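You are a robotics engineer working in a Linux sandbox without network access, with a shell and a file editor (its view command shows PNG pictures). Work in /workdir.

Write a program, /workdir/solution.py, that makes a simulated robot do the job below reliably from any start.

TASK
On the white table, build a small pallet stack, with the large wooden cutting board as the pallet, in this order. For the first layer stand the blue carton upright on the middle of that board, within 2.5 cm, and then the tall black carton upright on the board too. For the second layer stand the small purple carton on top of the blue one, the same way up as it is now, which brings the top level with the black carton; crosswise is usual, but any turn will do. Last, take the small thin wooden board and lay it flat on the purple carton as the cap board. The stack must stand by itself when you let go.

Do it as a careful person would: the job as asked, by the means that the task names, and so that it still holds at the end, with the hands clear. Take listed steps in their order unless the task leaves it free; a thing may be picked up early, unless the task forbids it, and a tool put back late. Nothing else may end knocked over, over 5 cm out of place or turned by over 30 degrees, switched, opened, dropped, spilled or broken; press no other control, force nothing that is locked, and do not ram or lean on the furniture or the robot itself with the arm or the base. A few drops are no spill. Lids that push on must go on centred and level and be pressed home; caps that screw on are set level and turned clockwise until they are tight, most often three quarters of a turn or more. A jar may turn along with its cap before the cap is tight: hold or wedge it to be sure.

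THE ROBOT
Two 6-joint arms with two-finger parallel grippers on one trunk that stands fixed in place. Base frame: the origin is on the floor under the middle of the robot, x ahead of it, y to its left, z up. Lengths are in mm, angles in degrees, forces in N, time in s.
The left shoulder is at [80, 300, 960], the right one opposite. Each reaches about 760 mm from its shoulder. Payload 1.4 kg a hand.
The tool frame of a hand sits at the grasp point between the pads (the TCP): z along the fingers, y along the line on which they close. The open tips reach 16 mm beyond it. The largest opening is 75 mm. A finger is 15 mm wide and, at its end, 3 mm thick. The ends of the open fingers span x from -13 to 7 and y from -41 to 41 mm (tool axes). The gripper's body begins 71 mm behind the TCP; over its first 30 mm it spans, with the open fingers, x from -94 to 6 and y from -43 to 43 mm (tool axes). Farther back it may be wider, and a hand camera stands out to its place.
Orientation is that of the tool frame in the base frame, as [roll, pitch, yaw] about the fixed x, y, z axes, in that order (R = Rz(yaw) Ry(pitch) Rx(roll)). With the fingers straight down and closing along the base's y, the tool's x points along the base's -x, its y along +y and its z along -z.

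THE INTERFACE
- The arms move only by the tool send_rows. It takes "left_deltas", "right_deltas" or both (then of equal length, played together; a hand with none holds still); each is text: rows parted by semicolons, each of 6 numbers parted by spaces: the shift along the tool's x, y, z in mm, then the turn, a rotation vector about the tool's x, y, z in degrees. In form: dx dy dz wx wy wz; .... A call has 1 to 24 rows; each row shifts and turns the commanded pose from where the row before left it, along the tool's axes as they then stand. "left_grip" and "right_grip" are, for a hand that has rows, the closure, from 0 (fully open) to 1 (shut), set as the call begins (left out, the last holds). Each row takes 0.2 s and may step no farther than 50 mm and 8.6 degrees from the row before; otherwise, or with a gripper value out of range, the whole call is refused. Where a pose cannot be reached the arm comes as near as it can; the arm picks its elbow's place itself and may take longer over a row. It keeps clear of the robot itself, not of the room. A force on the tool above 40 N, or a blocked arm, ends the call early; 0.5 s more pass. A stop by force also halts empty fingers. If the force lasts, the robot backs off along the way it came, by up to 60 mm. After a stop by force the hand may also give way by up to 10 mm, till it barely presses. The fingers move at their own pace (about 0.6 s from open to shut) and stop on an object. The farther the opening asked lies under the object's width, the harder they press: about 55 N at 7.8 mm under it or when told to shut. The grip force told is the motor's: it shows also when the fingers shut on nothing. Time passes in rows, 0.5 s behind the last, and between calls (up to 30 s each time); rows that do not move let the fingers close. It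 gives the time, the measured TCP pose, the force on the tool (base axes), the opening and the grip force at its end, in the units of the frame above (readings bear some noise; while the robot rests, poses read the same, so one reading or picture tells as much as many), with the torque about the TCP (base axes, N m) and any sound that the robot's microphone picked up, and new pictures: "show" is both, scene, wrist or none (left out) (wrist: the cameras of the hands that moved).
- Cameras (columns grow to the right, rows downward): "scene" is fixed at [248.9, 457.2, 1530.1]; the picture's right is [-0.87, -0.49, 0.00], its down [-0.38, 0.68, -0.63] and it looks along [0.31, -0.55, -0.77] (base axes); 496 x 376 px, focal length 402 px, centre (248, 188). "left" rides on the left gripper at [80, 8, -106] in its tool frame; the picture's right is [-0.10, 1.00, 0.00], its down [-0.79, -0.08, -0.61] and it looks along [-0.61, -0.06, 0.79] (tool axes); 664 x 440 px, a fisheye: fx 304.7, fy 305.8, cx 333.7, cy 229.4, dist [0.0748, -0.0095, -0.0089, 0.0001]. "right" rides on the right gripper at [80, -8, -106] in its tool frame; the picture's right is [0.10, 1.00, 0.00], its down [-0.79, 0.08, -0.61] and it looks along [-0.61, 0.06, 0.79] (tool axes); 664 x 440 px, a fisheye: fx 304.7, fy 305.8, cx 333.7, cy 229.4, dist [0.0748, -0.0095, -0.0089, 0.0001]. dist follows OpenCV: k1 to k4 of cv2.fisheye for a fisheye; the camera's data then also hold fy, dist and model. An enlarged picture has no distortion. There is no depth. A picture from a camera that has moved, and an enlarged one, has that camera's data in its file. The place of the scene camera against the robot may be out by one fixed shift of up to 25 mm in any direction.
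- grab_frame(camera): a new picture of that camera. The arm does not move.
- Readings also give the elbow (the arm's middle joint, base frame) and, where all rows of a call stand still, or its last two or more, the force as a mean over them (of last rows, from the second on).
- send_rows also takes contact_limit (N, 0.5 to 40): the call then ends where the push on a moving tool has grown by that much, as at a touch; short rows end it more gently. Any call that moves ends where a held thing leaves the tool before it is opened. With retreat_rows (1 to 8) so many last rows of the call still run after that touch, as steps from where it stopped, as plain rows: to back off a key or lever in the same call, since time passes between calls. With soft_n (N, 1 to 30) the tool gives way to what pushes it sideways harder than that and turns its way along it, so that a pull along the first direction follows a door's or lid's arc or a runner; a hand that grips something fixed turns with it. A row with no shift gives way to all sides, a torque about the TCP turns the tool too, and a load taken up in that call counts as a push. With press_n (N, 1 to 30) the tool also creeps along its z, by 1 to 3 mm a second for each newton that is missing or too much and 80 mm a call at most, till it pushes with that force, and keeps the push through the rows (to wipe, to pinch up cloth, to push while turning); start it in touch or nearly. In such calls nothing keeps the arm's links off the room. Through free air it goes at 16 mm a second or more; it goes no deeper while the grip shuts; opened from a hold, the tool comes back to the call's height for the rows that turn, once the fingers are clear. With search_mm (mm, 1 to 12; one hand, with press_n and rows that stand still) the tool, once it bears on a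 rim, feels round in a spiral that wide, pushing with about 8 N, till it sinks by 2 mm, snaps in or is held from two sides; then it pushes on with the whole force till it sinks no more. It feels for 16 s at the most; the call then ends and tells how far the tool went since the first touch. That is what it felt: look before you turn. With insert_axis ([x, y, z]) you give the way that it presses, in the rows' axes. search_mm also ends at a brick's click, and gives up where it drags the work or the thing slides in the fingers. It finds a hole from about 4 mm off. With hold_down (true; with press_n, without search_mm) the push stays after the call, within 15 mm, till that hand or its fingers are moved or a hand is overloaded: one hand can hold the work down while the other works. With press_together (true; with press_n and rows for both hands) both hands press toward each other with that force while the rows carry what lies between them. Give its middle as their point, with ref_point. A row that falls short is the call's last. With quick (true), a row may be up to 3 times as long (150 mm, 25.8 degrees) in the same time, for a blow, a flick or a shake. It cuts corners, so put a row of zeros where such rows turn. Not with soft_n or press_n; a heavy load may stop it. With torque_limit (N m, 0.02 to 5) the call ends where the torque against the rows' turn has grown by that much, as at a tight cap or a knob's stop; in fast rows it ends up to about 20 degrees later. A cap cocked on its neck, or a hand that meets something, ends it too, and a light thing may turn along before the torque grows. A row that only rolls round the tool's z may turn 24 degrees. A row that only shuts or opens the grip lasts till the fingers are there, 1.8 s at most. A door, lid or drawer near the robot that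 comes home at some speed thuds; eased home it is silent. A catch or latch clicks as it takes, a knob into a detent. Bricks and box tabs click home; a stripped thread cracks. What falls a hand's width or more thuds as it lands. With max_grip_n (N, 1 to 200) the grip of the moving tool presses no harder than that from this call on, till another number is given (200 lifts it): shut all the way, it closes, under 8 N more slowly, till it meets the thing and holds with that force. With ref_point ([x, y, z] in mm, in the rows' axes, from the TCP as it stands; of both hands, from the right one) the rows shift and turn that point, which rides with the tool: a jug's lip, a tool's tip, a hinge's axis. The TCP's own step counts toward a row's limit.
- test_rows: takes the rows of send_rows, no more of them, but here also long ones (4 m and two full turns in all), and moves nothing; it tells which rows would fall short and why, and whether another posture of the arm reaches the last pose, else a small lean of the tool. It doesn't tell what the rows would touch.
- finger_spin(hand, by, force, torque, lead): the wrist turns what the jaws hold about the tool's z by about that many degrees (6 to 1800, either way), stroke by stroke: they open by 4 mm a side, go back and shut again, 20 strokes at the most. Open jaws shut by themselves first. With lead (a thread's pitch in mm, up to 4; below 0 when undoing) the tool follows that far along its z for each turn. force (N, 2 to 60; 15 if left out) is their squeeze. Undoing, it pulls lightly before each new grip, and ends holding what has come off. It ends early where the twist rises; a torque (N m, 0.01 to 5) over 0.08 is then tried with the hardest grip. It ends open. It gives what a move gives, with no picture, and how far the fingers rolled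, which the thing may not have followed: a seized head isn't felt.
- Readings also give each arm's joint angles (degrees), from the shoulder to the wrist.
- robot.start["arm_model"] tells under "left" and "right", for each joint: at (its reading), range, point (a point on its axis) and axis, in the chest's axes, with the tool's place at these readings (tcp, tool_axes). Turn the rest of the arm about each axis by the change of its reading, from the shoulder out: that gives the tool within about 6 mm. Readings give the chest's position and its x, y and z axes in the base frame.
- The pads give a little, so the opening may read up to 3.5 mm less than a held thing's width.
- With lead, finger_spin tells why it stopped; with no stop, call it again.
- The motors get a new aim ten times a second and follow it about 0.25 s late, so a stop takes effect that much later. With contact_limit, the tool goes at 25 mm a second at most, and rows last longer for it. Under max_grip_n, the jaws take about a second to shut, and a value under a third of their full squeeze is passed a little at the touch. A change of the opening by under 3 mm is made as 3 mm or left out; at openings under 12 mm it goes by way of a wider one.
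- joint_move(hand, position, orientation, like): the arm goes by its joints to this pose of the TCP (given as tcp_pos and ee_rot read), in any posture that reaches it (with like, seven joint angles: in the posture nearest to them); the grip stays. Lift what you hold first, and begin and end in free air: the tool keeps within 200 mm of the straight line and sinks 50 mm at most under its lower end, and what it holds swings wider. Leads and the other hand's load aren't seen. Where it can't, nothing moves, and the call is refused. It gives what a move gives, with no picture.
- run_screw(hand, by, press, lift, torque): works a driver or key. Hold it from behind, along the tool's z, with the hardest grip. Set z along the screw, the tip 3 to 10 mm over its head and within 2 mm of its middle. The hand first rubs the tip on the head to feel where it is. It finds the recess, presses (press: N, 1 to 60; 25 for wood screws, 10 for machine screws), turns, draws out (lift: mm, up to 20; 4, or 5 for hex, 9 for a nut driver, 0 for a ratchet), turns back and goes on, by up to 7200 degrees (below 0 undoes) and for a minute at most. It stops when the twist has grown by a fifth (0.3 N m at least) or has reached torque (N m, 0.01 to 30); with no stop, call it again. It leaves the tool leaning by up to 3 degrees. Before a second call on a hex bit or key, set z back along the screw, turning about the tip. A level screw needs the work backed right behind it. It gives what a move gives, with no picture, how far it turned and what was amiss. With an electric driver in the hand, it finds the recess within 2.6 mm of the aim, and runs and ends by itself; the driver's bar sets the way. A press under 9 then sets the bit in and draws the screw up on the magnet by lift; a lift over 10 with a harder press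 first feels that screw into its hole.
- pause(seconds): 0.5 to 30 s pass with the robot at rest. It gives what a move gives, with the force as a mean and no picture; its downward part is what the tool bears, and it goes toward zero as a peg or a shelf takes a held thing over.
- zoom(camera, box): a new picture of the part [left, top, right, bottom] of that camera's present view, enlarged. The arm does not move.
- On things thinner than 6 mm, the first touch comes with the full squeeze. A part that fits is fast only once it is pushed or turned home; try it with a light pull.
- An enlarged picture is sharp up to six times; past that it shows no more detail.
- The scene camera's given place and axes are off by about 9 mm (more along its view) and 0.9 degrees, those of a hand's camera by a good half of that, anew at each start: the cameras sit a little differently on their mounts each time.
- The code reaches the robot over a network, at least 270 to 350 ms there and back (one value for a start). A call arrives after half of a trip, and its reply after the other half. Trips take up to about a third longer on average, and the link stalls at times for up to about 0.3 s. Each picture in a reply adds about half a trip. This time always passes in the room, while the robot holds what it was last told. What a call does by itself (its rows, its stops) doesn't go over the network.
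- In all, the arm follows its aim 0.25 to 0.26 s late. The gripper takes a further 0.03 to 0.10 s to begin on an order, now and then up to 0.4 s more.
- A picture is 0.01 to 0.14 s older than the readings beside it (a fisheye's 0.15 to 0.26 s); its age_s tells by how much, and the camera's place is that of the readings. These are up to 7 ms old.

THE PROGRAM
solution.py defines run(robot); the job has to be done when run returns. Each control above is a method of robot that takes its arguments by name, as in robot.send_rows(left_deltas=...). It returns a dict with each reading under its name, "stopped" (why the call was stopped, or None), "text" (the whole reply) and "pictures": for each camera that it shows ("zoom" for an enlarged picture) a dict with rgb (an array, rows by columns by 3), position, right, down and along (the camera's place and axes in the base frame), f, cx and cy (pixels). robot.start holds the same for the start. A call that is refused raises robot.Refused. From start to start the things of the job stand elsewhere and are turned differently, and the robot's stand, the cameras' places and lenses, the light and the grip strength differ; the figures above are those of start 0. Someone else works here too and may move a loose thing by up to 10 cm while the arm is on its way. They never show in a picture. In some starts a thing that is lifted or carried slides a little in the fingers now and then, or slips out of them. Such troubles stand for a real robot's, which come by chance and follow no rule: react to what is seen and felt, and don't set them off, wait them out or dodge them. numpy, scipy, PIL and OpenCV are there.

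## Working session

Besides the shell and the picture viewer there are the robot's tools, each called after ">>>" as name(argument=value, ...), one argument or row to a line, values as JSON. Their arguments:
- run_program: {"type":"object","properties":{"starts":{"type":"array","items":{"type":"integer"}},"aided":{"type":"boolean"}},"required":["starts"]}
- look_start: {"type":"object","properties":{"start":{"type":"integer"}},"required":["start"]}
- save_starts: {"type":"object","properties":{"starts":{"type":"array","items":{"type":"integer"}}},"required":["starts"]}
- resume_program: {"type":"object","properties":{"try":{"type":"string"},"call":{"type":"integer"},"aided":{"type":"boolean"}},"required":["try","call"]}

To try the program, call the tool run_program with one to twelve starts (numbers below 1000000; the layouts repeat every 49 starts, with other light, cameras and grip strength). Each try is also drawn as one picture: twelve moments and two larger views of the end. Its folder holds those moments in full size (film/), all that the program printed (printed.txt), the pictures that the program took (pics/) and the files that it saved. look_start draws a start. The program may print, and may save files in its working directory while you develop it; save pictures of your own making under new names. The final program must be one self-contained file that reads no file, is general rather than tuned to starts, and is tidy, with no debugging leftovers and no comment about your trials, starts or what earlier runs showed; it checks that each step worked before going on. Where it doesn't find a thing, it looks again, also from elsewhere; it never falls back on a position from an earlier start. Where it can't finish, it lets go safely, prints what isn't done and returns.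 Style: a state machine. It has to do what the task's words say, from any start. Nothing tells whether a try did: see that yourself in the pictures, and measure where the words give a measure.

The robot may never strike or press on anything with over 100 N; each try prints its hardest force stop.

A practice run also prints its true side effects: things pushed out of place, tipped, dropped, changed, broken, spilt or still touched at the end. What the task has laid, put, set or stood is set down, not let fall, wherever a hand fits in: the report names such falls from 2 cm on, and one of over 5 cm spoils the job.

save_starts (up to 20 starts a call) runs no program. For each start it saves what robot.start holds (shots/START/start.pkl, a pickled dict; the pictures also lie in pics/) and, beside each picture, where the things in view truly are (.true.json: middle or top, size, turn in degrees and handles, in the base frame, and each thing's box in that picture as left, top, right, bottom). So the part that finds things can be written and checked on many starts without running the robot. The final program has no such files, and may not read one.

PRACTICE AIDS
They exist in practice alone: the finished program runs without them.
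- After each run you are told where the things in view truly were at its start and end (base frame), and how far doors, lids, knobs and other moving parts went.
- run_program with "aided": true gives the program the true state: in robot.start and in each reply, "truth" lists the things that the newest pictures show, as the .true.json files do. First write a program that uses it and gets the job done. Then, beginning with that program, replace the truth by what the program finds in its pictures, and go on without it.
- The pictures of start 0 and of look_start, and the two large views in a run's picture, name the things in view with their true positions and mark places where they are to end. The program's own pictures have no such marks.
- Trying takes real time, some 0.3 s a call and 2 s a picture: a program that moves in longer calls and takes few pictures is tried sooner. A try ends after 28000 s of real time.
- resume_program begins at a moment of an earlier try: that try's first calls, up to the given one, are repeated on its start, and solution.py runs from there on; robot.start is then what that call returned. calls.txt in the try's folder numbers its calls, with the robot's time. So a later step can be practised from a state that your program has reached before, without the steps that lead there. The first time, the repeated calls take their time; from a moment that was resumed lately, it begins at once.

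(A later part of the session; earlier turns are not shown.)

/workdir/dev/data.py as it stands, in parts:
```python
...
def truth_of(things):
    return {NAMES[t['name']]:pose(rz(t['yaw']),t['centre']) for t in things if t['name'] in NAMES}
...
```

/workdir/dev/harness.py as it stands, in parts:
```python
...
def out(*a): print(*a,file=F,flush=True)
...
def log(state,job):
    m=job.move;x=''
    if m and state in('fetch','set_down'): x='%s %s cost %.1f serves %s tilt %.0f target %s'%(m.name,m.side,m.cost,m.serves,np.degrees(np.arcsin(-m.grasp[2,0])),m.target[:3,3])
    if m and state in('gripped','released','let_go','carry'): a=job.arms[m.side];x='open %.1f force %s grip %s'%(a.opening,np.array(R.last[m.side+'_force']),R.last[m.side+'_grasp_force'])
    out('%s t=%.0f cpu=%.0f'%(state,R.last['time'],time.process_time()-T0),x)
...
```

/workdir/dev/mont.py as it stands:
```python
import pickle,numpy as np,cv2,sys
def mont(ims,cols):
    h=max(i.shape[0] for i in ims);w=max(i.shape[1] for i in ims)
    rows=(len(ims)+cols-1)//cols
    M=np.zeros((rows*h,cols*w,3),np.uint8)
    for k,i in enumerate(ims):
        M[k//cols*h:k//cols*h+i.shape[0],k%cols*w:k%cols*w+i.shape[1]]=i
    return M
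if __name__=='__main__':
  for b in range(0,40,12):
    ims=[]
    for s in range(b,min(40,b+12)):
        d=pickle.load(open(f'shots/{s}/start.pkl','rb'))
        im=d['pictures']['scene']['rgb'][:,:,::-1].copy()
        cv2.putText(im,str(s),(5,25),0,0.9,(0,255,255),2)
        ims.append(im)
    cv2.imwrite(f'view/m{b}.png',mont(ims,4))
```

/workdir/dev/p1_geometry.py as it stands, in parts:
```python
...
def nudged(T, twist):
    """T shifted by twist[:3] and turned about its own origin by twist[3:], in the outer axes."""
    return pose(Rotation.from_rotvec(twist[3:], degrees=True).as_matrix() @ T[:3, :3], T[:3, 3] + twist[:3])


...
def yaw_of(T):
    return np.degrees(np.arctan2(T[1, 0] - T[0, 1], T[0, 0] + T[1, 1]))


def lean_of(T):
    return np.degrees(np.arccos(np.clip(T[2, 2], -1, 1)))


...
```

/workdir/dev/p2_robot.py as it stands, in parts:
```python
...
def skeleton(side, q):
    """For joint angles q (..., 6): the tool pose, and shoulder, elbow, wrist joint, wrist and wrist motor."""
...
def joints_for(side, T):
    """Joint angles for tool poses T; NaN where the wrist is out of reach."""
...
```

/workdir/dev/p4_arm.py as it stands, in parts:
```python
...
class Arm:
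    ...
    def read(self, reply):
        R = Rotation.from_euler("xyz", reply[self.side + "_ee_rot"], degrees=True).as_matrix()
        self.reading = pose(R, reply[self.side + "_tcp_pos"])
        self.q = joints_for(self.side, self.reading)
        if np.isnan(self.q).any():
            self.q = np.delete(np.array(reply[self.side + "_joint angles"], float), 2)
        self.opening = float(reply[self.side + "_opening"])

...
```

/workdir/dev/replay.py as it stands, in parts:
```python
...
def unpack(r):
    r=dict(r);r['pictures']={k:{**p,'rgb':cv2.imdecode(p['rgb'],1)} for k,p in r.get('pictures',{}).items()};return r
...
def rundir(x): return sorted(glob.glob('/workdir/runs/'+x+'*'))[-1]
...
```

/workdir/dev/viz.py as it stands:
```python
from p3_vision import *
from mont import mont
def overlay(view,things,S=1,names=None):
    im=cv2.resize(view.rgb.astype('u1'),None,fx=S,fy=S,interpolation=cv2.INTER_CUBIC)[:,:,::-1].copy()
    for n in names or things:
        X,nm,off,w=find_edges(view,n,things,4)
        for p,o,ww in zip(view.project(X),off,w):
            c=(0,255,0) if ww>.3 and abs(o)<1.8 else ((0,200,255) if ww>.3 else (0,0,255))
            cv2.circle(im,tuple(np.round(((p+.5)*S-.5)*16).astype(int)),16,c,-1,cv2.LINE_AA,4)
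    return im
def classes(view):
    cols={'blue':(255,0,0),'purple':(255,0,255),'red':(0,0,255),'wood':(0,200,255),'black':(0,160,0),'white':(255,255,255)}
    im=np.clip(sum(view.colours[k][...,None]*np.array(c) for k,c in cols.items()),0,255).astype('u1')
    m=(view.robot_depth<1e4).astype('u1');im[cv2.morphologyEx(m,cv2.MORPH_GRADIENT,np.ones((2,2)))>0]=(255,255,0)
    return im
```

View /workdir/runs/010_start18/film.png

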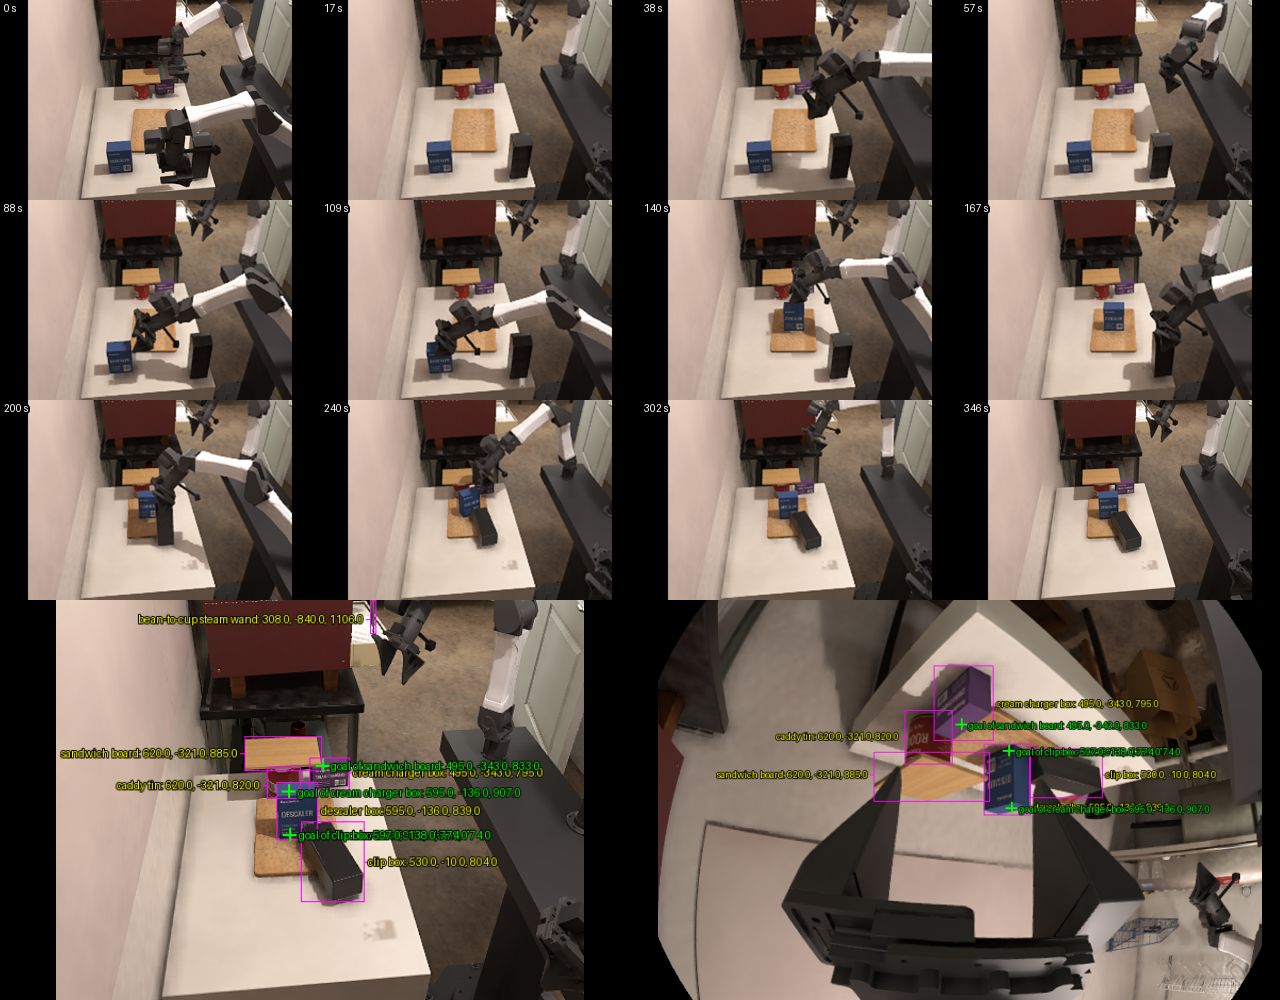

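```bash
cd /workdir; sed -n 1,200p runs/010_start18/trace.txt | grep -n -A22 'fetch.*black' | cut -c1-260 | head -40; cat > /tmp/calls.py <<'E'
import sys;sys.path.insert(0,'/workdir/dev')
from replay import *
from data import truth_of
d=rundir(sys.argv[1]);L=pickle.load(open(d+'/log.pkl','rb'))
np.set_printoptions(precision=1,suppress=True,linewidth=220)
for i in range(int(sys.argv[2]),min(len(L),int(sys.argv[3])+1)):
    n,k,r=L[i]
    if 'time' not in r: print(i,n);continue
    s=sys.argv[4]
    x=''
    if r.get('truth') and len(sys.argv)>5:
        t=truth_of(r['truth'])
        x=' '.join('%s %s lean %.1f yaw %.0f'%(m,t[m][:3,3],lean_of(t[m]),yaw_of(t[m])) for m in sys.argv[5:] if m in t)
    print(i,'t%.0f'%r['time'],'rows',k.get(s+'_deltas','').count(';')+1,'g',k.get(s+'_grip',''),np.array(r[s+'_tcp_pos']),'F',np.array(r[s+'_force']),'o',r[s+'_opening'],r[s+'_grasp_force'],r['stopped'] or '',x)
E
python3 /tmp/calls.py 010 55 72 left black pallet; cat dev/data.py
```

```text
28:fetch t=141 cpu=20 black left cost 9.4 serves None tilt 40 target [539.1  42.1 876.3]
29-  [58] pal 80/80+48/48(-0,3,-0,-0) blu 39/44+12/17(1,3,-0,-1) bla 75/93+16/38(0,3,1,-1) pur 12/12+39/44(1,1,-0,1) tin 17/24+13/19(2,1,0,0) cap 36/37+38/39(3,-1,0,0)
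30-     hands [-1.4  0.5  0.9 -0.2 -0.2  0.1] [ 0.1 -0.   0.1  0.  -0.  -0. ]
31-enter t=153 cpu=21 
32-  [62] pal 75/76+48/48(-0,3,-0,-0) blu 50/53+11/16(1,3,-0,-1) bla 85/101+17/28(-0,3,1,-1) pur 0/0+39/44(0,1,-0,1) tin 11/20+13/19(2,1,0,0) cap 28/29+39/40(3,-1,0,0)
33-     hands [-0.2  0.1  1.2 -0.   0.   0.1] [ 0. -0.  0.  0. -0. -0.]
34-grip t=162 cpu=21 
35-gripped t=165 cpu=21 open 58.9 force [-1.5 -0.1  0.4] grip 15.4
36-  [65] pal 77/77+48/48(-0,2,-0,-0) blu 46/50+11/16(1,3,-0,-2) BLA 80/99+9/29(1,2,-0,-0) pur 0/0+38/43(0,1,-0,1) tin 16/25+13/19(2,1,0,0) cap 29/31+39/40(3,-1,0,0)
37-     hands [-0.2  0.5 -0.6 -0.   0.1  0.1] [ 0. -0.  0.  0. -0. -0.] inhand [-1.7 -0.6  0.7 -0.4 -0.3 -0.4] lean 2.3 z [877. 877.]
38-carry t=168 cpu=21 open 58.9 force [-1.   0.4 -4.9] grip 14.5
39-  [68] pal 25/25+45/48(-1,3,-0,-0) blu 92/94+11/17(0,3,-0,-1) BLA 76/97+4/16(4,-1,24,-0) pur 0/0+38/43(0,1,-0,1) tin 6/22+12/19(1,1,0,0) cap 35/36+37/39(3,-1,0,0)
40-     hands [ 0.9  5.6 -0.4  0.4 -0.   0.2] [ 0.  0.  0. -0.  0. -0.] inhand [ 4.2  4.1 -4.3 -1.1 -0.3  4.1] lean 11.7 z [892.4 868. ]
41-set_down t=177 cpu=23 black left cost 7.9 serves None tilt 39 target [539.6  42.4 876.2]
42-  [72] pal 21/21+39/40(-0,2,-0,0) blu 89/90+16/22(1,2,-0,-1) BLA 7/106+9/14(4,4,1,-0) pur 0/0+37/43(1,1,-0,1) tin 6/17+12/19(1,0,0,0) cap 38/40+37/39(3,-1,0,0)
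43-     hands [ 0.5  0.8  1.4 -0.  -0.1  0.1] [-0.   0.  -0.1 -0.   0.  -0. ] inhand [-0.3  0.1 -0.5 -0.1 -0.  -0.1] lean 2.9 z [865.8 865. ]
44-  [77] pal 21/24+32/33(1,1,0,0) blu 92/94+27/32(1,2,-0,-1) BLA 5/101+11/14(5,7,-8,-6) pur 0/0+39/43(1,1,-0,1) tin 5/13+13/19(1,1,0,0) cap 42/45+36/39(3,-1,1,0)
45-     hands [ 1.2  3.6 -0.9  0.4 -0.   0.2] [-0.  0.  0.  0.  0.  0.] inhand [-0.8 -0.7 -1.   0.8  0.1  1.1] lean 8.4 z [857.9 866. ]
46-let_go t=206 cpu=27 open 60.0 force [-3.9  6.8 -0.7] grip 16.7
47-released t=210 cpu=27 open 75.0 force [-4.1  3.3 -1.7] grip 0.0
48-  [81] pal 27/36+24/30(0,2,0,1) blu 46/60+26/30(1,3,-0,0) bla 0/91+1/13(8,1,73,-18) pur 14/16+39/43(1,1,-0,1) tin 7/14+13/19(2,1,0,0) cap 61/62+37/39(3,-0,0,-0)
49-     hands [-0.4 -2.   0.7 -0.5  0.1 -0.2] [-0. -0.  0.  0. -0.  0.]
50-choose t=216 cpu=29 
--
80:fetch t=294 cpu=38 black left cost 10.7 serves None tilt 50 target [553.4 -51.2 876.6]
81-  [122] pal 47/49+28/35(1,1,0,0) blu 0/0+22/27(3,2,-0,-0) bla 8/90+3/24(-12,66,59,-80) pur 26/26+40/45(0,-0,-0,0) tin 0/0+13/19(1,-0,0,0) cap 15/15+36/40(3,-1,0,-1)
82-     hands [ 2.6  1.4 -0.6  0.1  0.1  0.1] [-1.1 -0.4  0.1  0.2 -0.1 -0.1]
83-enter t=313 cpu=39 
84-  [131] pal 33/33+28/35(0,1,0,0) blu 0/0+23/28(2,3,-0,0) bla 3/89+2/21(-12,67,59,-80) pur 22/22+40/45(-0,0,-0,1) tin 0/0+13/19(1,0,0,0) cap 0/0+35/38(3,-1,0,-0)
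85-     hands [ 0.4 -0.1 -0.8  0.1  0.  -0. ] [-0.3 -0.1  0.2 -0.  -0.  -0. ]
86-grip t=328 cpu=40 
87-gripped t=339 cpu=40 open 0.6 force [-0.1 -0.4 -1.4] grip 0.1
88-finish t=339 cpu=40 
55 t148 rows 13 g  [ 509.2  170.  1031.8] F [ 3.8 -2.4  1.1] o 72.1 0.0  black [427. 209. 862.] lean 0.0 yaw 2 pallet [577. -49. 767.] lean 0.0 yaw 85
56 t150 rows 8 g  [374.6 210.  992.2] F [ 3.7 -3.1  2.6] o 72.1 0.1  black [427. 209. 862.] lean 0.0 yaw 2 pallet [577. -49. 767.] lean 0.0 yaw 85
57 t152 rows 4 g 0.0 [373.6 209.8 991.9] F [ 1.2 -0.4 -0.8] o 75.0 0.0  black [427. 209. 862.] lean 0.0 yaw 2 pallet [577. -49. 767.] lean 0.0 yaw 85
58 t153 rows 1 g  [373.5 209.8 991.9] F [ 0.9 -0.5  0.3] o 75.0 0.1  black [427. 209. 862.] lean 0.0 yaw 2 pallet [577. -49. 767.] lean 0.0 yaw 85
59 t156 rows 4 g  [383.2 208.5 979.9] F [-1.2 -2.   2.2] o 75.0 0.0  black [427. 209. 862.] lean 0.0 yaw 2 pallet [577. -49. 767.] lean 0.0 yaw 85
60 t158 rows 7 g  [405.5 210.4 957.6] F [-0.8 -1.4  1.8] o 75.0 0.1  black [427. 209. 862.] lean 0.0 yaw 2 pallet [577. -49. 767.] lean 0.0 yaw 85
61 t161 rows 9 g  [432.3 209.4 919.7] F [ 2.6 -1.5  1.3] o 75.0 0.0  black [427. 209. 862.] lean 0.0 yaw 2 pallet [577. -49. 767.] lean 0.0 yaw 85
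62 t162 rows 1 g  [432.3 209.6 919.6] F [-0.8 -0.5  0.8] o 75.0 0.0  black [427. 209. 862.] lean 0.0 yaw 2 pallet [577. -49. 767.] lean 0.0 yaw 85
63 t165 rows 4 g 1.0 [432.2 209.5 917.4] F [-1.5 -0.1  0.4] o 58.9 15.4  black [427. 209. 863.] lean 0.0 yaw 2 pallet [577. -49. 767.] lean 0.0 yaw 85
64 t167 rows 5 g  [424.  211.5 932.2] F [ 0.4 -0.3 -4.6] o 58.9 14.4  black [417. 212. 877.] lean 0.0 yaw 2 pallet [577. -49. 767.] lean 0.0 yaw 85
65 t168 rows 1 g  [424.1 211.6 932.2] F [-1.   0.4 -4.9] o 58.9 14.5  black [417. 212. 877.] lean 0.0 yaw 2 pallet [577. -49. 767.] lean 0.0 yaw 85
66 t172 rows 8 g  [462.1 127.4 955.8] F [-4.3  3.4 -3.8] o 60.0 17.1  black [451. 134. 875.] lean 0.0 yaw 0 pallet [577. -49. 767.] lean 0.0 yaw 85
67 t176 rows 12 g  [532.4  83.9 948.4] F [-5.6  7.3 -2.5] o 59.8 17.2  black [519. 105. 868.] lean 0.0 yaw -5 pallet [578. -51. 767.] lean 0.0 yaw 85
68 t177 rows 1 g  [532.5  83.8 948.5] F [-5.9  8.3 -1. ] o 59.8 16.8  black [519. 105. 868.] lean 0.0 yaw -5 pallet [578. -51. 767.] lean 0.0 yaw 85
69 t183 rows 22 g  [539.4  50.8 946.3] F [-1.1  2.6  2. ] o 60.0 17.0  black [528.  61. 865.] lean 0.0 yaw -4 pallet [ 589. -108.  767.] lean 0.0 yaw 86
70 t184 rows 4 g  [540.2  51.4 945.4] F [-2.   3.3  4.7] o 60.1 17.5  black [528.  61. 865.] lean 0.0 yaw -4 pallet [ 589. -109.  767.] lean 0.0 yaw 86
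71 t186 rows 4 g  [541.2  51.6 945. ] F [-8.8  8.2  2.6] o 60.0 17.0  black [529.  61. 865.] lean 0.0 yaw -4 pallet [ 589. -109.  767.] lean 0.0 yaw 86
72 t187 rows 1 g  [541.3  51.6 945.1] F [-5.8  5.7  4.9] o 60.0 16.7  black [529.  61. 865.] lean 0.0 yaw -4 pallet [ 589. -109.  767.] lean 0.0 yaw 86
import pickle,json,numpy as np,glob
from kin import *
NAMES={'descaler box':'blue','clip box':'black','cream charger box':'purple','sandwich board':'cap','caddy tin':'tin','wooden board':'pallet'}
def truth_of(things):
    return {NAMES[t['name']]:pose(rz(t['yaw']),t['centre']) for t in things if t['name'] in NAMES}
def truth(s):
    th=[]
    for c in ['scene','left','right']: th+=json.load(open(f'/workdir/shots/{s%49}/pics/000_{c}.true.json'))['things']
    return truth_of(th)
def start(s): return pickle.load(open(f'/workdir/shots/{s}/start.pkl','rb'))
def truth_all(s):
    tr=truth(s);tr['table']=pose(np.eye(3),tr['tin'][:3,3]*[1,1,0]+[0,250,759.5]);return tr
```

```bash
cd /workdir; cat > /tmp/pics.py <<'E'
import sys;sys.path.insert(0,'/workdir/dev')
from replay import *
d=rundir(sys.argv[1]);L=pickle.load(open(d+'/log.pkl','rb'))
ims=[]
for a in sys.argv[2:]:
    i=int(a.rstrip('lrsz'));r=unpack(L[i][2])
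    for k,p in r['pictures'].items():
        if a[-1].isdigit() or k[0]==a[-1]:
            im=p['rgb'][:,:,::-1].copy();cv2.putText(im,'%d %s'%(i,k),(5,20),0,.7,(0,255,255),2);ims.append(im)
cv2.imwrite('/workdir/view/a.png',mont(ims,2 if len(ims)<=6 else 3))
E
python3 /tmp/pics.py 010 65 68 72; python3 - <<'E'
import pickle
L=pickle.load(open('/workdir/runs/010_start18/log.pkl','rb'))
for i in (63,64,65,66,67,68,69,72,77):
    print(i,[ (t['centre'],t['yaw'],t.get('tilt')) for t in L[i][2]['truth'] if t['name']=='clip box'],L[i][2]['left_ee_rot'],L[i][2]['left_torque'])
print(L[66][2]['text'])
E
cat runs/010_start18/printed.txt | tail; ls runs/010_start18 runs/010_start18/film
```

```text
63 [([427.0, 209.0, 863.0], 2.0, 0)] [176.3, 39.1, 178.3] [-0.04, 0.01, -0.02]
64 [([417.0, 212.0, 877.0], 2.0, 3)] [175.7, 36.6, 177.8] [0.0, -0.09, -0.02]
65 [([417.0, 212.0, 877.0], 2.0, 3)] [175.7, 36.6, 177.8] [0.02, -0.07, 0.01]
66 [([451.0, 134.0, 875.0], 0.0, 4)] [176.0, 38.5, 178.7] [-0.09, -0.05, -0.06]
67 [([519.0, 105.0, 868.0], -5.0, 12)] [167.3, 35.7, 168.0] [0.48, 0.05, 0.08]
68 [([519.0, 105.0, 868.0], -5.0, 12)] [167.3, 35.7, 168.0] [0.54, 0.07, 0.03]
69 [([528.0, 61.0, 865.0], -4.0, 4)] [178.0, 38.0, 175.4] [0.61, 0.26, 0.0]
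72 [([529.0, 61.0, 865.0], -4.0, 3)] [178.2, 38.8, 176.1] [0.61, 0.16, 0.04]
77 [([533.0, 20.0, 866.0], -2.0, 8)] [172.6, 38.4, 174.3] [0.84, -0.06, 0.07]
time: 172.3
left_tcp_pos: [462.1, 127.4, 955.8]
left_ee_rot: [176.0, 38.5, 178.7]
left_force: [-4.3, 3.4, -3.8]
left_torque: [-0.09, -0.05, -0.06]
left_opening: 60.0
left_grasp_force: 17.1
left_joint angles: [28.7, 15.4, 0.0, 97.5, 33.5, 110.4, 22.6]
left_elbow: [138.9, 257.1, 1215.1]
right_tcp_pos: [298.3, -478.8, 1020.8]
right_ee_rot: [-179.3, 38.1, -146.6]
right_force: [0.7, -0.9, 0.5]
right_torque: [-0.01, 0.05, -0.06]
right_opening: 75.0
right_grasp_force: 0.1
right_joint angles: [-50.0, 0.4, 0.0, 96.9, 76.6, 52.3, -81.0]
right_elbow: [73.9, -316.9, 1224.0]
left joints allow a turn about the tool's z of: [140.0, -90.0]
chest position: [0.1, -0.1, 959.8]
chest axes: [[1.0, 0.0, 0.0], [0.0, 1.0, 0.0], [0.0, 0.0, 1.0]]
blue is stacked
black it is not on the pallet
purple it is not on the blue
cap it is not on the purple
runs/010_start18:
calls.txt
film
film.png
log.pkl
pics
printed.txt
solution.py
trace.txt

runs/010_start18/film:
00_0s.png
01_17s.png
02_38s.png
03_57s.png
04_88s.png
05_109s.png
06_140s.png
07_167s.png
08_200s.png
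09_240s.png
10_302s.png
11_346s.png
```

View /workdir/view/a.png

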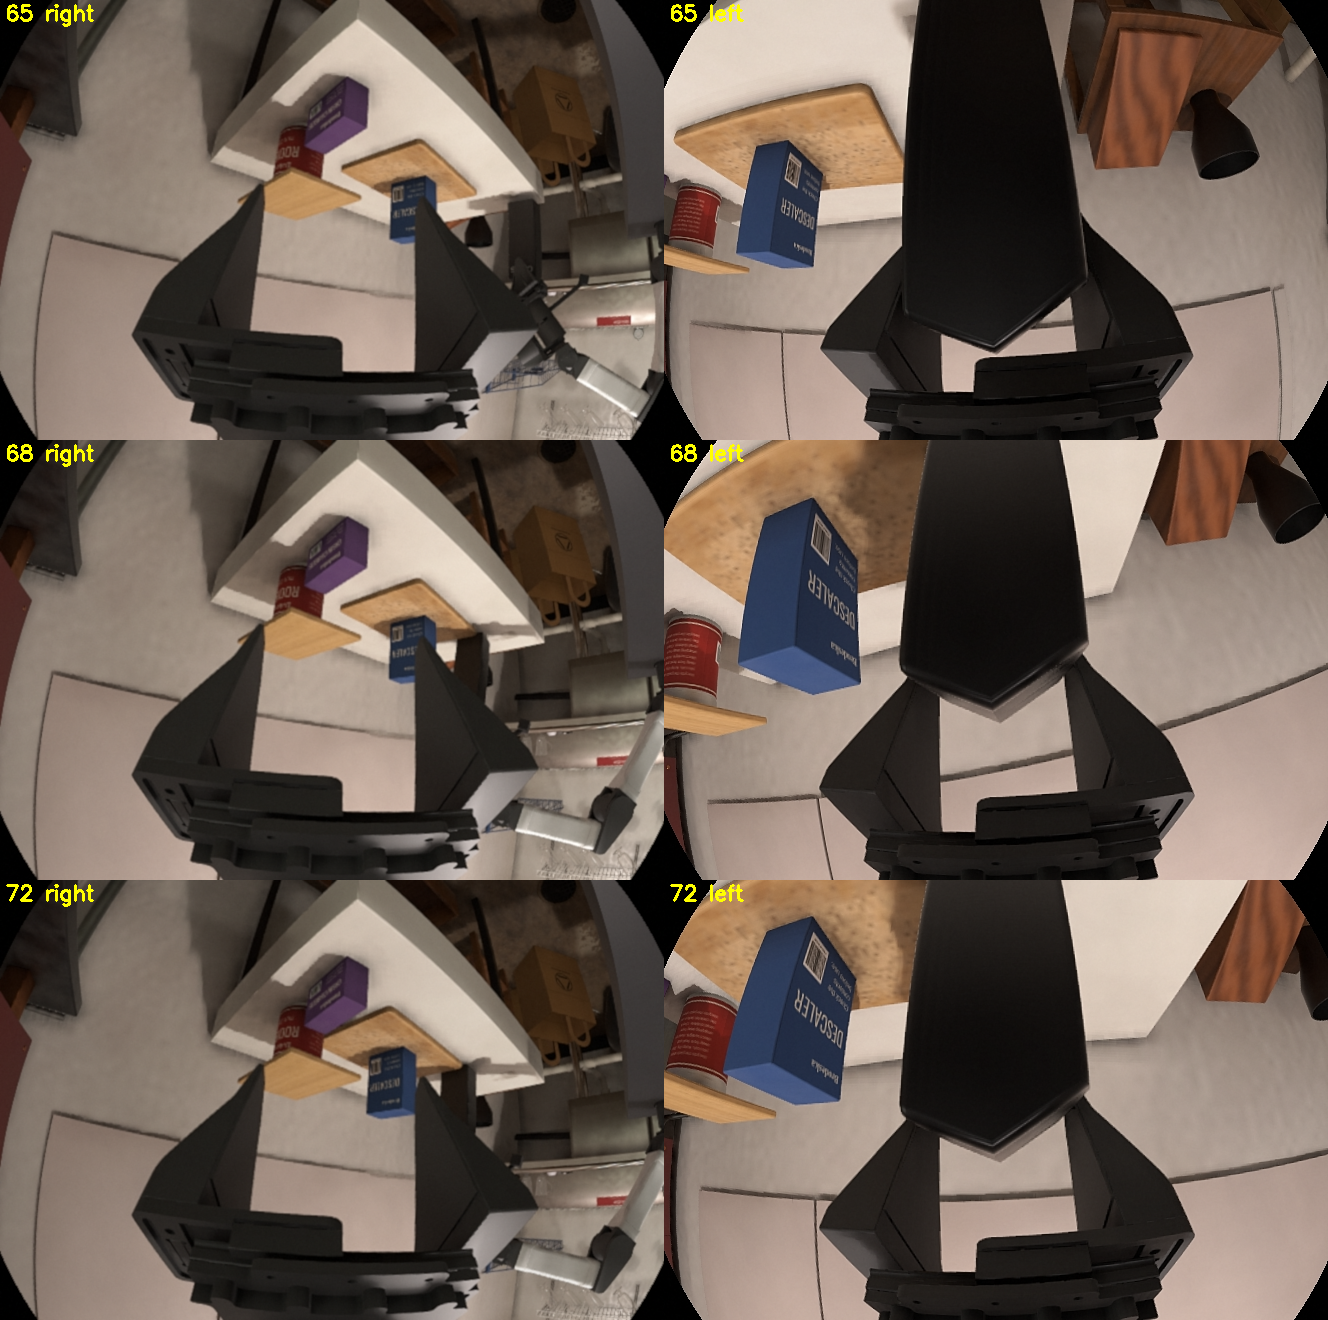

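```bash
cd /workdir; cat > /tmp/sag.py <<'E'
import sys;sys.path.insert(0,'/workdir/dev')
from replay import *
from data import truth_of
np.set_printoptions(precision=2,suppress=True,linewidth=220)
def commands(L,side):
    """commanded pose after each call, rebuilt from the rows"""
    a=Arm(side,unpack(L[0][2]));C=a.reading;out={}
    for i,(n,k,r) in enumerate(L[1:],1):
        if n!='send_rows': continue
        for row in filter(None,k.get(side+'_deltas','').split(';')):
            C=C@nudged(np.eye(4),np.array(row.split(),float))
        a.read(r)
        if r['stopped']: C=a.reading
        out[i]=(joints_for(side,C),a.q.copy(),r)
    return out
if __name__=='__main__':
  L=pickle.load(open(rundir(sys.argv[1])+'/log.pkl','rb'));side=sys.argv[2]
  for i,(c,q,r) in commands(L,side).items():
    if int(sys.argv[3])<=i<=int(sys.argv[4]):
        T=skeleton(side,q)[0];lev=np.array([(skeleton(side,q+0.01*e)[0][2,3]-T[2,3])/np.radians(0.01) for e in np.eye(6)])
        print(i,c-q,'lever',lev.round(0),r[side+'_opening'],r[side+'_force'])
E
python3 /tmp/sag.py 010 left 36 68
```

```text
36 [-0.13  0.33  0.61 -0.19 -0.44 -0.54] lever [   0. -665. -426. -179.   19.   -1.] 72.0 [-7.7, 2.3, -0.6]
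37 [-0.15 -1.04  0.64 -0.77 -0.15 -0.48] lever [   0. -659. -421. -175.   20.   -2.] 72.0 [14.7, -4.8, -1.7]
38 [-0.12 -1.13 -0.23 -0.18  0.4  -0.28] lever [   0. -663. -426. -179.   20.   -2.] 72.0 [-1.7, -0.9, -1.6]
39 [-0.12 -0.97  0.01 -0.27  0.17  0.12] lever [   0. -664. -427. -180.   20.   -2.] 49.2 [1.8, -0.4, 1.3]
40 [-0.09 -2.08 -0.92 -0.55  0.2  -0.02] lever [   0. -657. -421. -172.   21.   -2.] 49.2 [-7.9, 1.0, -1.4]
41 [-0.12 -2.2  -0.34 -1.34  0.11 -0.09] lever [   0. -656. -420. -171.   22.   -3.] 49.2 [-2.1, 0.3, -1.9]
42 [ 0.29 -2.35 -0.02 -3.15  0.72  0.23] lever [   0. -624. -410. -164.   25.   -2.] 49.2 [8.9, -3.4, -2.5]
43 [ 0.39 -1.17 -0.85 -2.38  1.34  0.37] lever [   0. -602. -400. -154.   44.   -2.] 49.2 [-2.7, 2.6, -4.0]
44 [ 0.39 -1.16 -0.84 -2.39  1.34  0.37] lever [   0. -602. -400. -154.   44.   -2.] 49.2 [-3.2, 2.7, -4.0]
45 [ 0.32 -0.5  -0.8  -2.9   1.48  0.75] lever [   0. -604. -399. -153.   44.   -2.] 49.2 [-2.1, 1.2, -1.9]
46 [ 0.16 -0.42 -0.76 -2.7   1.08  0.63] lever [   0. -604. -397. -152.   45.   -2.] 49.2 [-1.7, 1.8, -1.0]
47 [ 0.16 -0.42 -0.77 -2.68  1.08  0.63] lever [   0. -604. -397. -152.   45.   -2.] 49.2 [-1.8, 2.1, -1.4]
48 [ 0.08 -0.1  -0.35 -2.63  0.19  0.18] lever [   0. -603. -395. -152.   45.   -1.] 49.2 [-0.8, -0.5, -0.5]
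49 [ 0.07 -0.12 -0.66 -2.65  0.21  0.04] lever [   0. -605. -396. -153.   44.   -2.] 49.2 [-4.2, 2.8, 0.1]
50 [ 0.13 -0.01 -0.04 -2.18  0.22  0.47] lever [   0. -605. -397. -154.   44.   -1.] 49.2 [5.4, -5.3, -0.2]
51 [ 0.06 -0.11  0.1  -2.28  0.07  0.4 ] lever [   0. -605. -396. -153.   44.   -1.] 49.2 [0.2, -1.5, 0.2]
52 [ 0.04 -0.13  0.11 -2.32  0.24  0.53] lever [   0. -605. -396. -153.   44.   -1.] 72.1 [-0.3, 0.6, 0.0]
53 [ 0.16 -1.23  0.    0.09  0.33  0.11] lever [   0. -608. -410. -158.   42.   -0.] 72.1 [-1.4, 0.5, -2.1]
54 [ 0.2  -1.2   0.02  0.06  0.36  0.14] lever [   0. -608. -410. -158.   42.   -0.] 72.1 [0.3, 0.1, -2.3]
55 [-0.01 -0.74  0.71  0.41  0.73  0.04] lever [   0. -439. -385. -133.   58.  -11.] 72.1 [3.8, -2.4, 1.1]
56 [-0.04 -0.67  0.51  0.63 -0.36  0.16] lever [   0. -305. -362. -110.   29.   -2.] 72.1 [3.7, -3.1, 2.6]
57 [-0.1  -0.62  0.49  0.41 -0.27  0.15] lever [   0. -304. -361. -109.   29.   -2.] 75.0 [1.2, -0.4, -0.8]
58 [-0.1  -0.6   0.48  0.4  -0.28  0.15] lever [   0. -304. -361. -109.   29.   -2.] 75.0 [0.9, -0.5, 0.3]
59 [-0.31  0.41  0.23 -0.19 -0.37 -0.46] lever [   0. -314. -359. -108.   27.   -2.] 75.0 [-1.2, -2.0, 2.2]
60 [-0.    0.46  0.52 -0.44 -0.16 -0.21] lever [   0. -336. -357. -110.   25.   -2.] 75.0 [-0.8, -1.4, 1.8]
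61 [-0.01  0.57 -0.05 -0.02 -0.16 -0.16] lever [   0. -362. -347. -111.   24.   -2.] 75.0 [2.6, -1.5, 1.3]
62 [ 0.04  0.51  0.03 -0.13 -0.1  -0.14] lever [   0. -362. -346. -110.   24.   -2.] 75.0 [-0.8, -0.5, 0.8]
63 [-0.01  0.15  0.03 -0.06 -0.11  0.08] lever [   0. -362. -345. -109.   24.   -2.] 58.9 [-1.5, -0.1, 0.4]
64 [ 0.   -1.19 -1.12 -1.03  0.17  0.05] lever [   0. -353. -342. -100.   24.   -3.] 58.9 [0.4, -0.3, -4.6]
65 [ 0.02 -1.21 -1.11 -1.03  0.18  0.07] lever [   0. -354. -342. -100.   24.   -3.] 58.9 [-1.0, 0.4, -4.9]
66 [ 0.32  0.02 -1.14 -0.89  1.15  0.5 ] lever [   0. -416. -346.  -97.   35.   -2.] 60.0 [-4.3, 3.4, -3.8]
67 [ 1.35  0.13 -1.3  -5.78 -4.76  2.45] lever [   0. -497. -334.  -82.   46.   -8.] 59.8 [-5.6, 7.3, -2.5]
68 [ 1.35  0.09 -1.21 -5.83 -4.76  2.44] lever [   0. -497. -334.  -82.   46.   -8.] 59.8 [-5.9, 8.3, -1.0]
```

```bash
cd /workdir; python3 - <<'E'
import sys;sys.path.insert(0,'/tmp')
from sag import *
L=pickle.load(open(rundir('010')+'/log.pkl','rb'))
for i,(c,q,r) in commands(L,'left').items():
    if 38<=i<=55: print(i,c,q,r['left_joint angles'],r['left_torque'],[l for l in r['text'].split('\n') if not l.startswith(('left_','right_','time','chest'))])
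print(L[0][2]['arm_model']['left'])
E
```

```text
38 [ 15.2   62.66  51.63   5.3  105.16   5.92] [ 15.32  63.8   51.86   5.48 104.76   6.2 ] [15.3, 63.8, 0.0, 51.9, 5.5, 104.7, 6.2] [0.01, 0.01, -0.03] ["left joints allow a turn about the tool's z of: [120.0, -110.0]"]
39 [ 15.2   62.66  51.63   5.3  105.16   5.92] [ 15.33  63.63  51.62   5.57 104.99   5.8 ] [15.3, 63.7, 0.0, 51.6, 5.5, 105.1, 5.8] [-0.01, -0.16, 0.02] ["left joints allow a turn about the tool's z of: [120.0, -110.0]"]
40 [ 15.2   61.22  48.92  10.   105.16   5.92] [ 15.29  63.3   49.84  10.55 104.96   5.94] [15.3, 63.4, 0.0, 49.7, 10.7, 105.0, 6.0] [-0.07, -0.17, -0.03] ["left joints allow a turn about the tool's z of: [120.0, -110.0]"]
41 [ 15.2   61.22  48.92  10.   105.16   5.92] [ 15.32  63.42  49.25  11.33 105.05   6.  ] [15.3, 63.4, 0.0, 49.4, 11.2, 105.0, 6.0] [-0.03, -0.16, -0.02] ["left joints allow a turn about the tool's z of: [120.0, -110.0]", "right joints allow a turn about the tool's z of: [210.0, -30.0]"]
42 [ 21.63  51.59  62.38   6.58 107.97   8.6 ] [ 21.34  53.94  62.4    9.73 107.25   8.37] [21.3, 53.9, 0.0, 62.5, 9.7, 107.3, 8.4] [0.01, -0.01, -0.01] ["left joints allow a turn about the tool's z of: [120.0, -110.0]"]
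43 [ 40.84  48.91  65.26   8.6  121.75  18.79] [ 40.45  50.08  66.11  10.98 120.41  18.43] [40.4, 50.1, 0.0, 66.1, 11.0, 120.4, 18.4] [-0.05, -0.06, -0.05] ["left joints allow a turn about the tool's z of: [140.0, -100.0]"]
44 [ 40.84  48.91  65.26   8.6  121.75  18.79] [ 40.45  50.08  66.1   10.99 120.41  18.43] [40.4, 50.1, 0.0, 66.1, 11.0, 120.4, 18.4] [-0.05, -0.02, -0.09] ["left joints allow a turn about the tool's z of: [140.0, -100.0]", "right joints allow a turn about the tool's z of: [210.0, -30.0]"]
45 [ 41.19  50.6   65.14   7.26 122.19  19.63] [ 40.87  51.09  65.95  10.17 120.72  18.88] [40.9, 51.1, 0.0, 65.8, 10.3, 120.7, 18.9] [0.07, 0.1, -0.07] ["left joints allow a turn about the tool's z of: [140.0, -100.0]"]
46 [ 41.12  51.26  65.18   7.26 122.33  20.  ] [ 40.97  51.67  65.94   9.96 121.25  19.37] [41.0, 51.7, 0.0, 65.9, 10.0, 121.3, 19.4] [0.07, 0.05, -0.1] ["left joints allow a turn about the tool's z of: [140.0, -100.0]"]
47 [ 41.12  51.26  65.18   7.26 122.33  20.  ] [ 40.97  51.68  65.95   9.94 121.25  19.37] [41.0, 51.7, 0.0, 65.9, 10.0, 121.3, 19.4] [0.07, 0.07, -0.05] ["left joints allow a turn about the tool's z of: [140.0, -100.0]", "right joints allow a turn about the tool's z of: [210.0, -30.0]"]
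48 [ 40.95  51.85  67.14   5.45 121.27  19.79] [ 40.87  51.95  67.49   8.08 121.08  19.6 ] [40.9, 51.9, 0.0, 67.5, 8.1, 121.1, 19.6] [0.09, 0.04, -0.01] ["left joints allow a turn about the tool's z of: [140.0, -100.0]"]
49 [ 40.87  52.17  66.24   5.49 120.93  18.94] [ 40.8   52.29  66.9    8.14 120.72  18.9 ] [40.8, 52.3, 0.0, 66.9, 8.1, 120.8, 18.9] [0.08, 0.0, 0.09] ["left joints allow a turn about the tool's z of: [140.0, -100.0]"]
50 [ 40.85  52.14  67.25   5.48 120.94  19.59] [ 40.73  52.15  67.29   7.66 120.72  19.12] [40.7, 52.2, 0.0, 67.2, 7.7, 120.8, 19.1] [0.15, 0.05, 0.02] ["left joints allow a turn about the tool's z of: [140.0, -100.0]"]
51 [ 40.85  52.14  67.25   5.48 120.94  19.59] [ 40.8   52.26  67.15   7.76 120.87  19.19] [40.8, 52.2, 0.0, 67.2, 7.7, 120.8, 19.2] [0.13, 0.08, 0.0] ["left joints allow a turn about the tool's z of: [140.0, -100.0]", "right joints allow a turn about the tool's z of: [210.0, -30.0]"]
52 [ 40.85  52.14  67.25   5.48 120.94  19.59] [ 40.81  52.27  67.14   7.8  120.7   19.06] [40.9, 52.3, 0.0, 67.2, 7.7, 120.8, 19.1] [0.0, 0.0, -0.02] ["left joints allow a turn about the tool's z of: [140.0, -100.0]"]
53 [ 40.94  47.46  59.71  17.27 121.09  19.75] [ 40.78  48.68  59.71  17.18 120.77  19.64] [40.8, 48.7, 0.0, 59.6, 17.3, 120.8, 19.7] [-0.03, -0.02, -0.03] ["left joints allow a turn about the tool's z of: [140.0, -100.0]"]
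54 [ 40.94  47.46  59.71  17.27 121.09  19.75] [ 40.74  48.66  59.69  17.22 120.74  19.61] [40.8, 48.7, 0.0, 59.6, 17.3, 120.8, 19.6] [-0.03, -0.04, -0.04] ["left joints allow a turn about the tool's z of: [140.0, -100.0]", "right joints allow a turn about the tool's z of: [210.0, -30.0]"]
55 [ 27.03  11.07  95.46  25.07 125.43  10.03] [ 27.04  11.81  94.75  24.65 124.7    9.99] [27.1, 11.8, 0.0, 94.7, 24.7, 124.8, 10.0] [-0.08, -0.04, 0.0] ["left joints allow a turn about the tool's z of: [130.0, -110.0]"]
{'at': [-0.23, 52.29, 0.0, 50.7, 77.11, 90.12, -0.3], 'range': [[-148.0, 173.0], [-88.0, 118.0], [0.0, 0.0], [2.0, 175.0], [-88.0, 88.0], [2.0, 178.0], [-118.0, 118.0]], 'point': [[60.0, 300.0, -40.9], [80.0, 300.1, 0.0], [80.0, 300.1, 0.0], [288.8, 300.9, 161.5], [541.1, 301.9, 164.9], [580.4, 302.1, 90.8], [540.9, 302.0, 55.6]], 'axis': [[0.0, 0.0, -1.0], [-0.004, 1.0, 0.0], [0.0, 0.0, 0.0], [-0.004, 1.0, 0.0], [-0.004, 1.0, 0.0], [1.0, 0.004, -0.0017], [0.0017, -0.0021, 1.0]], 'slides': [False, False, False, False, False, False, False], 'tcp': [496.7, 302.3, -75.3], 'tool_axes': [[-1.0, 0.0013, 0.0017], [0.0013, 1.0, 0.0021], [-0.0017, 0.0021, -1.0]]}
```

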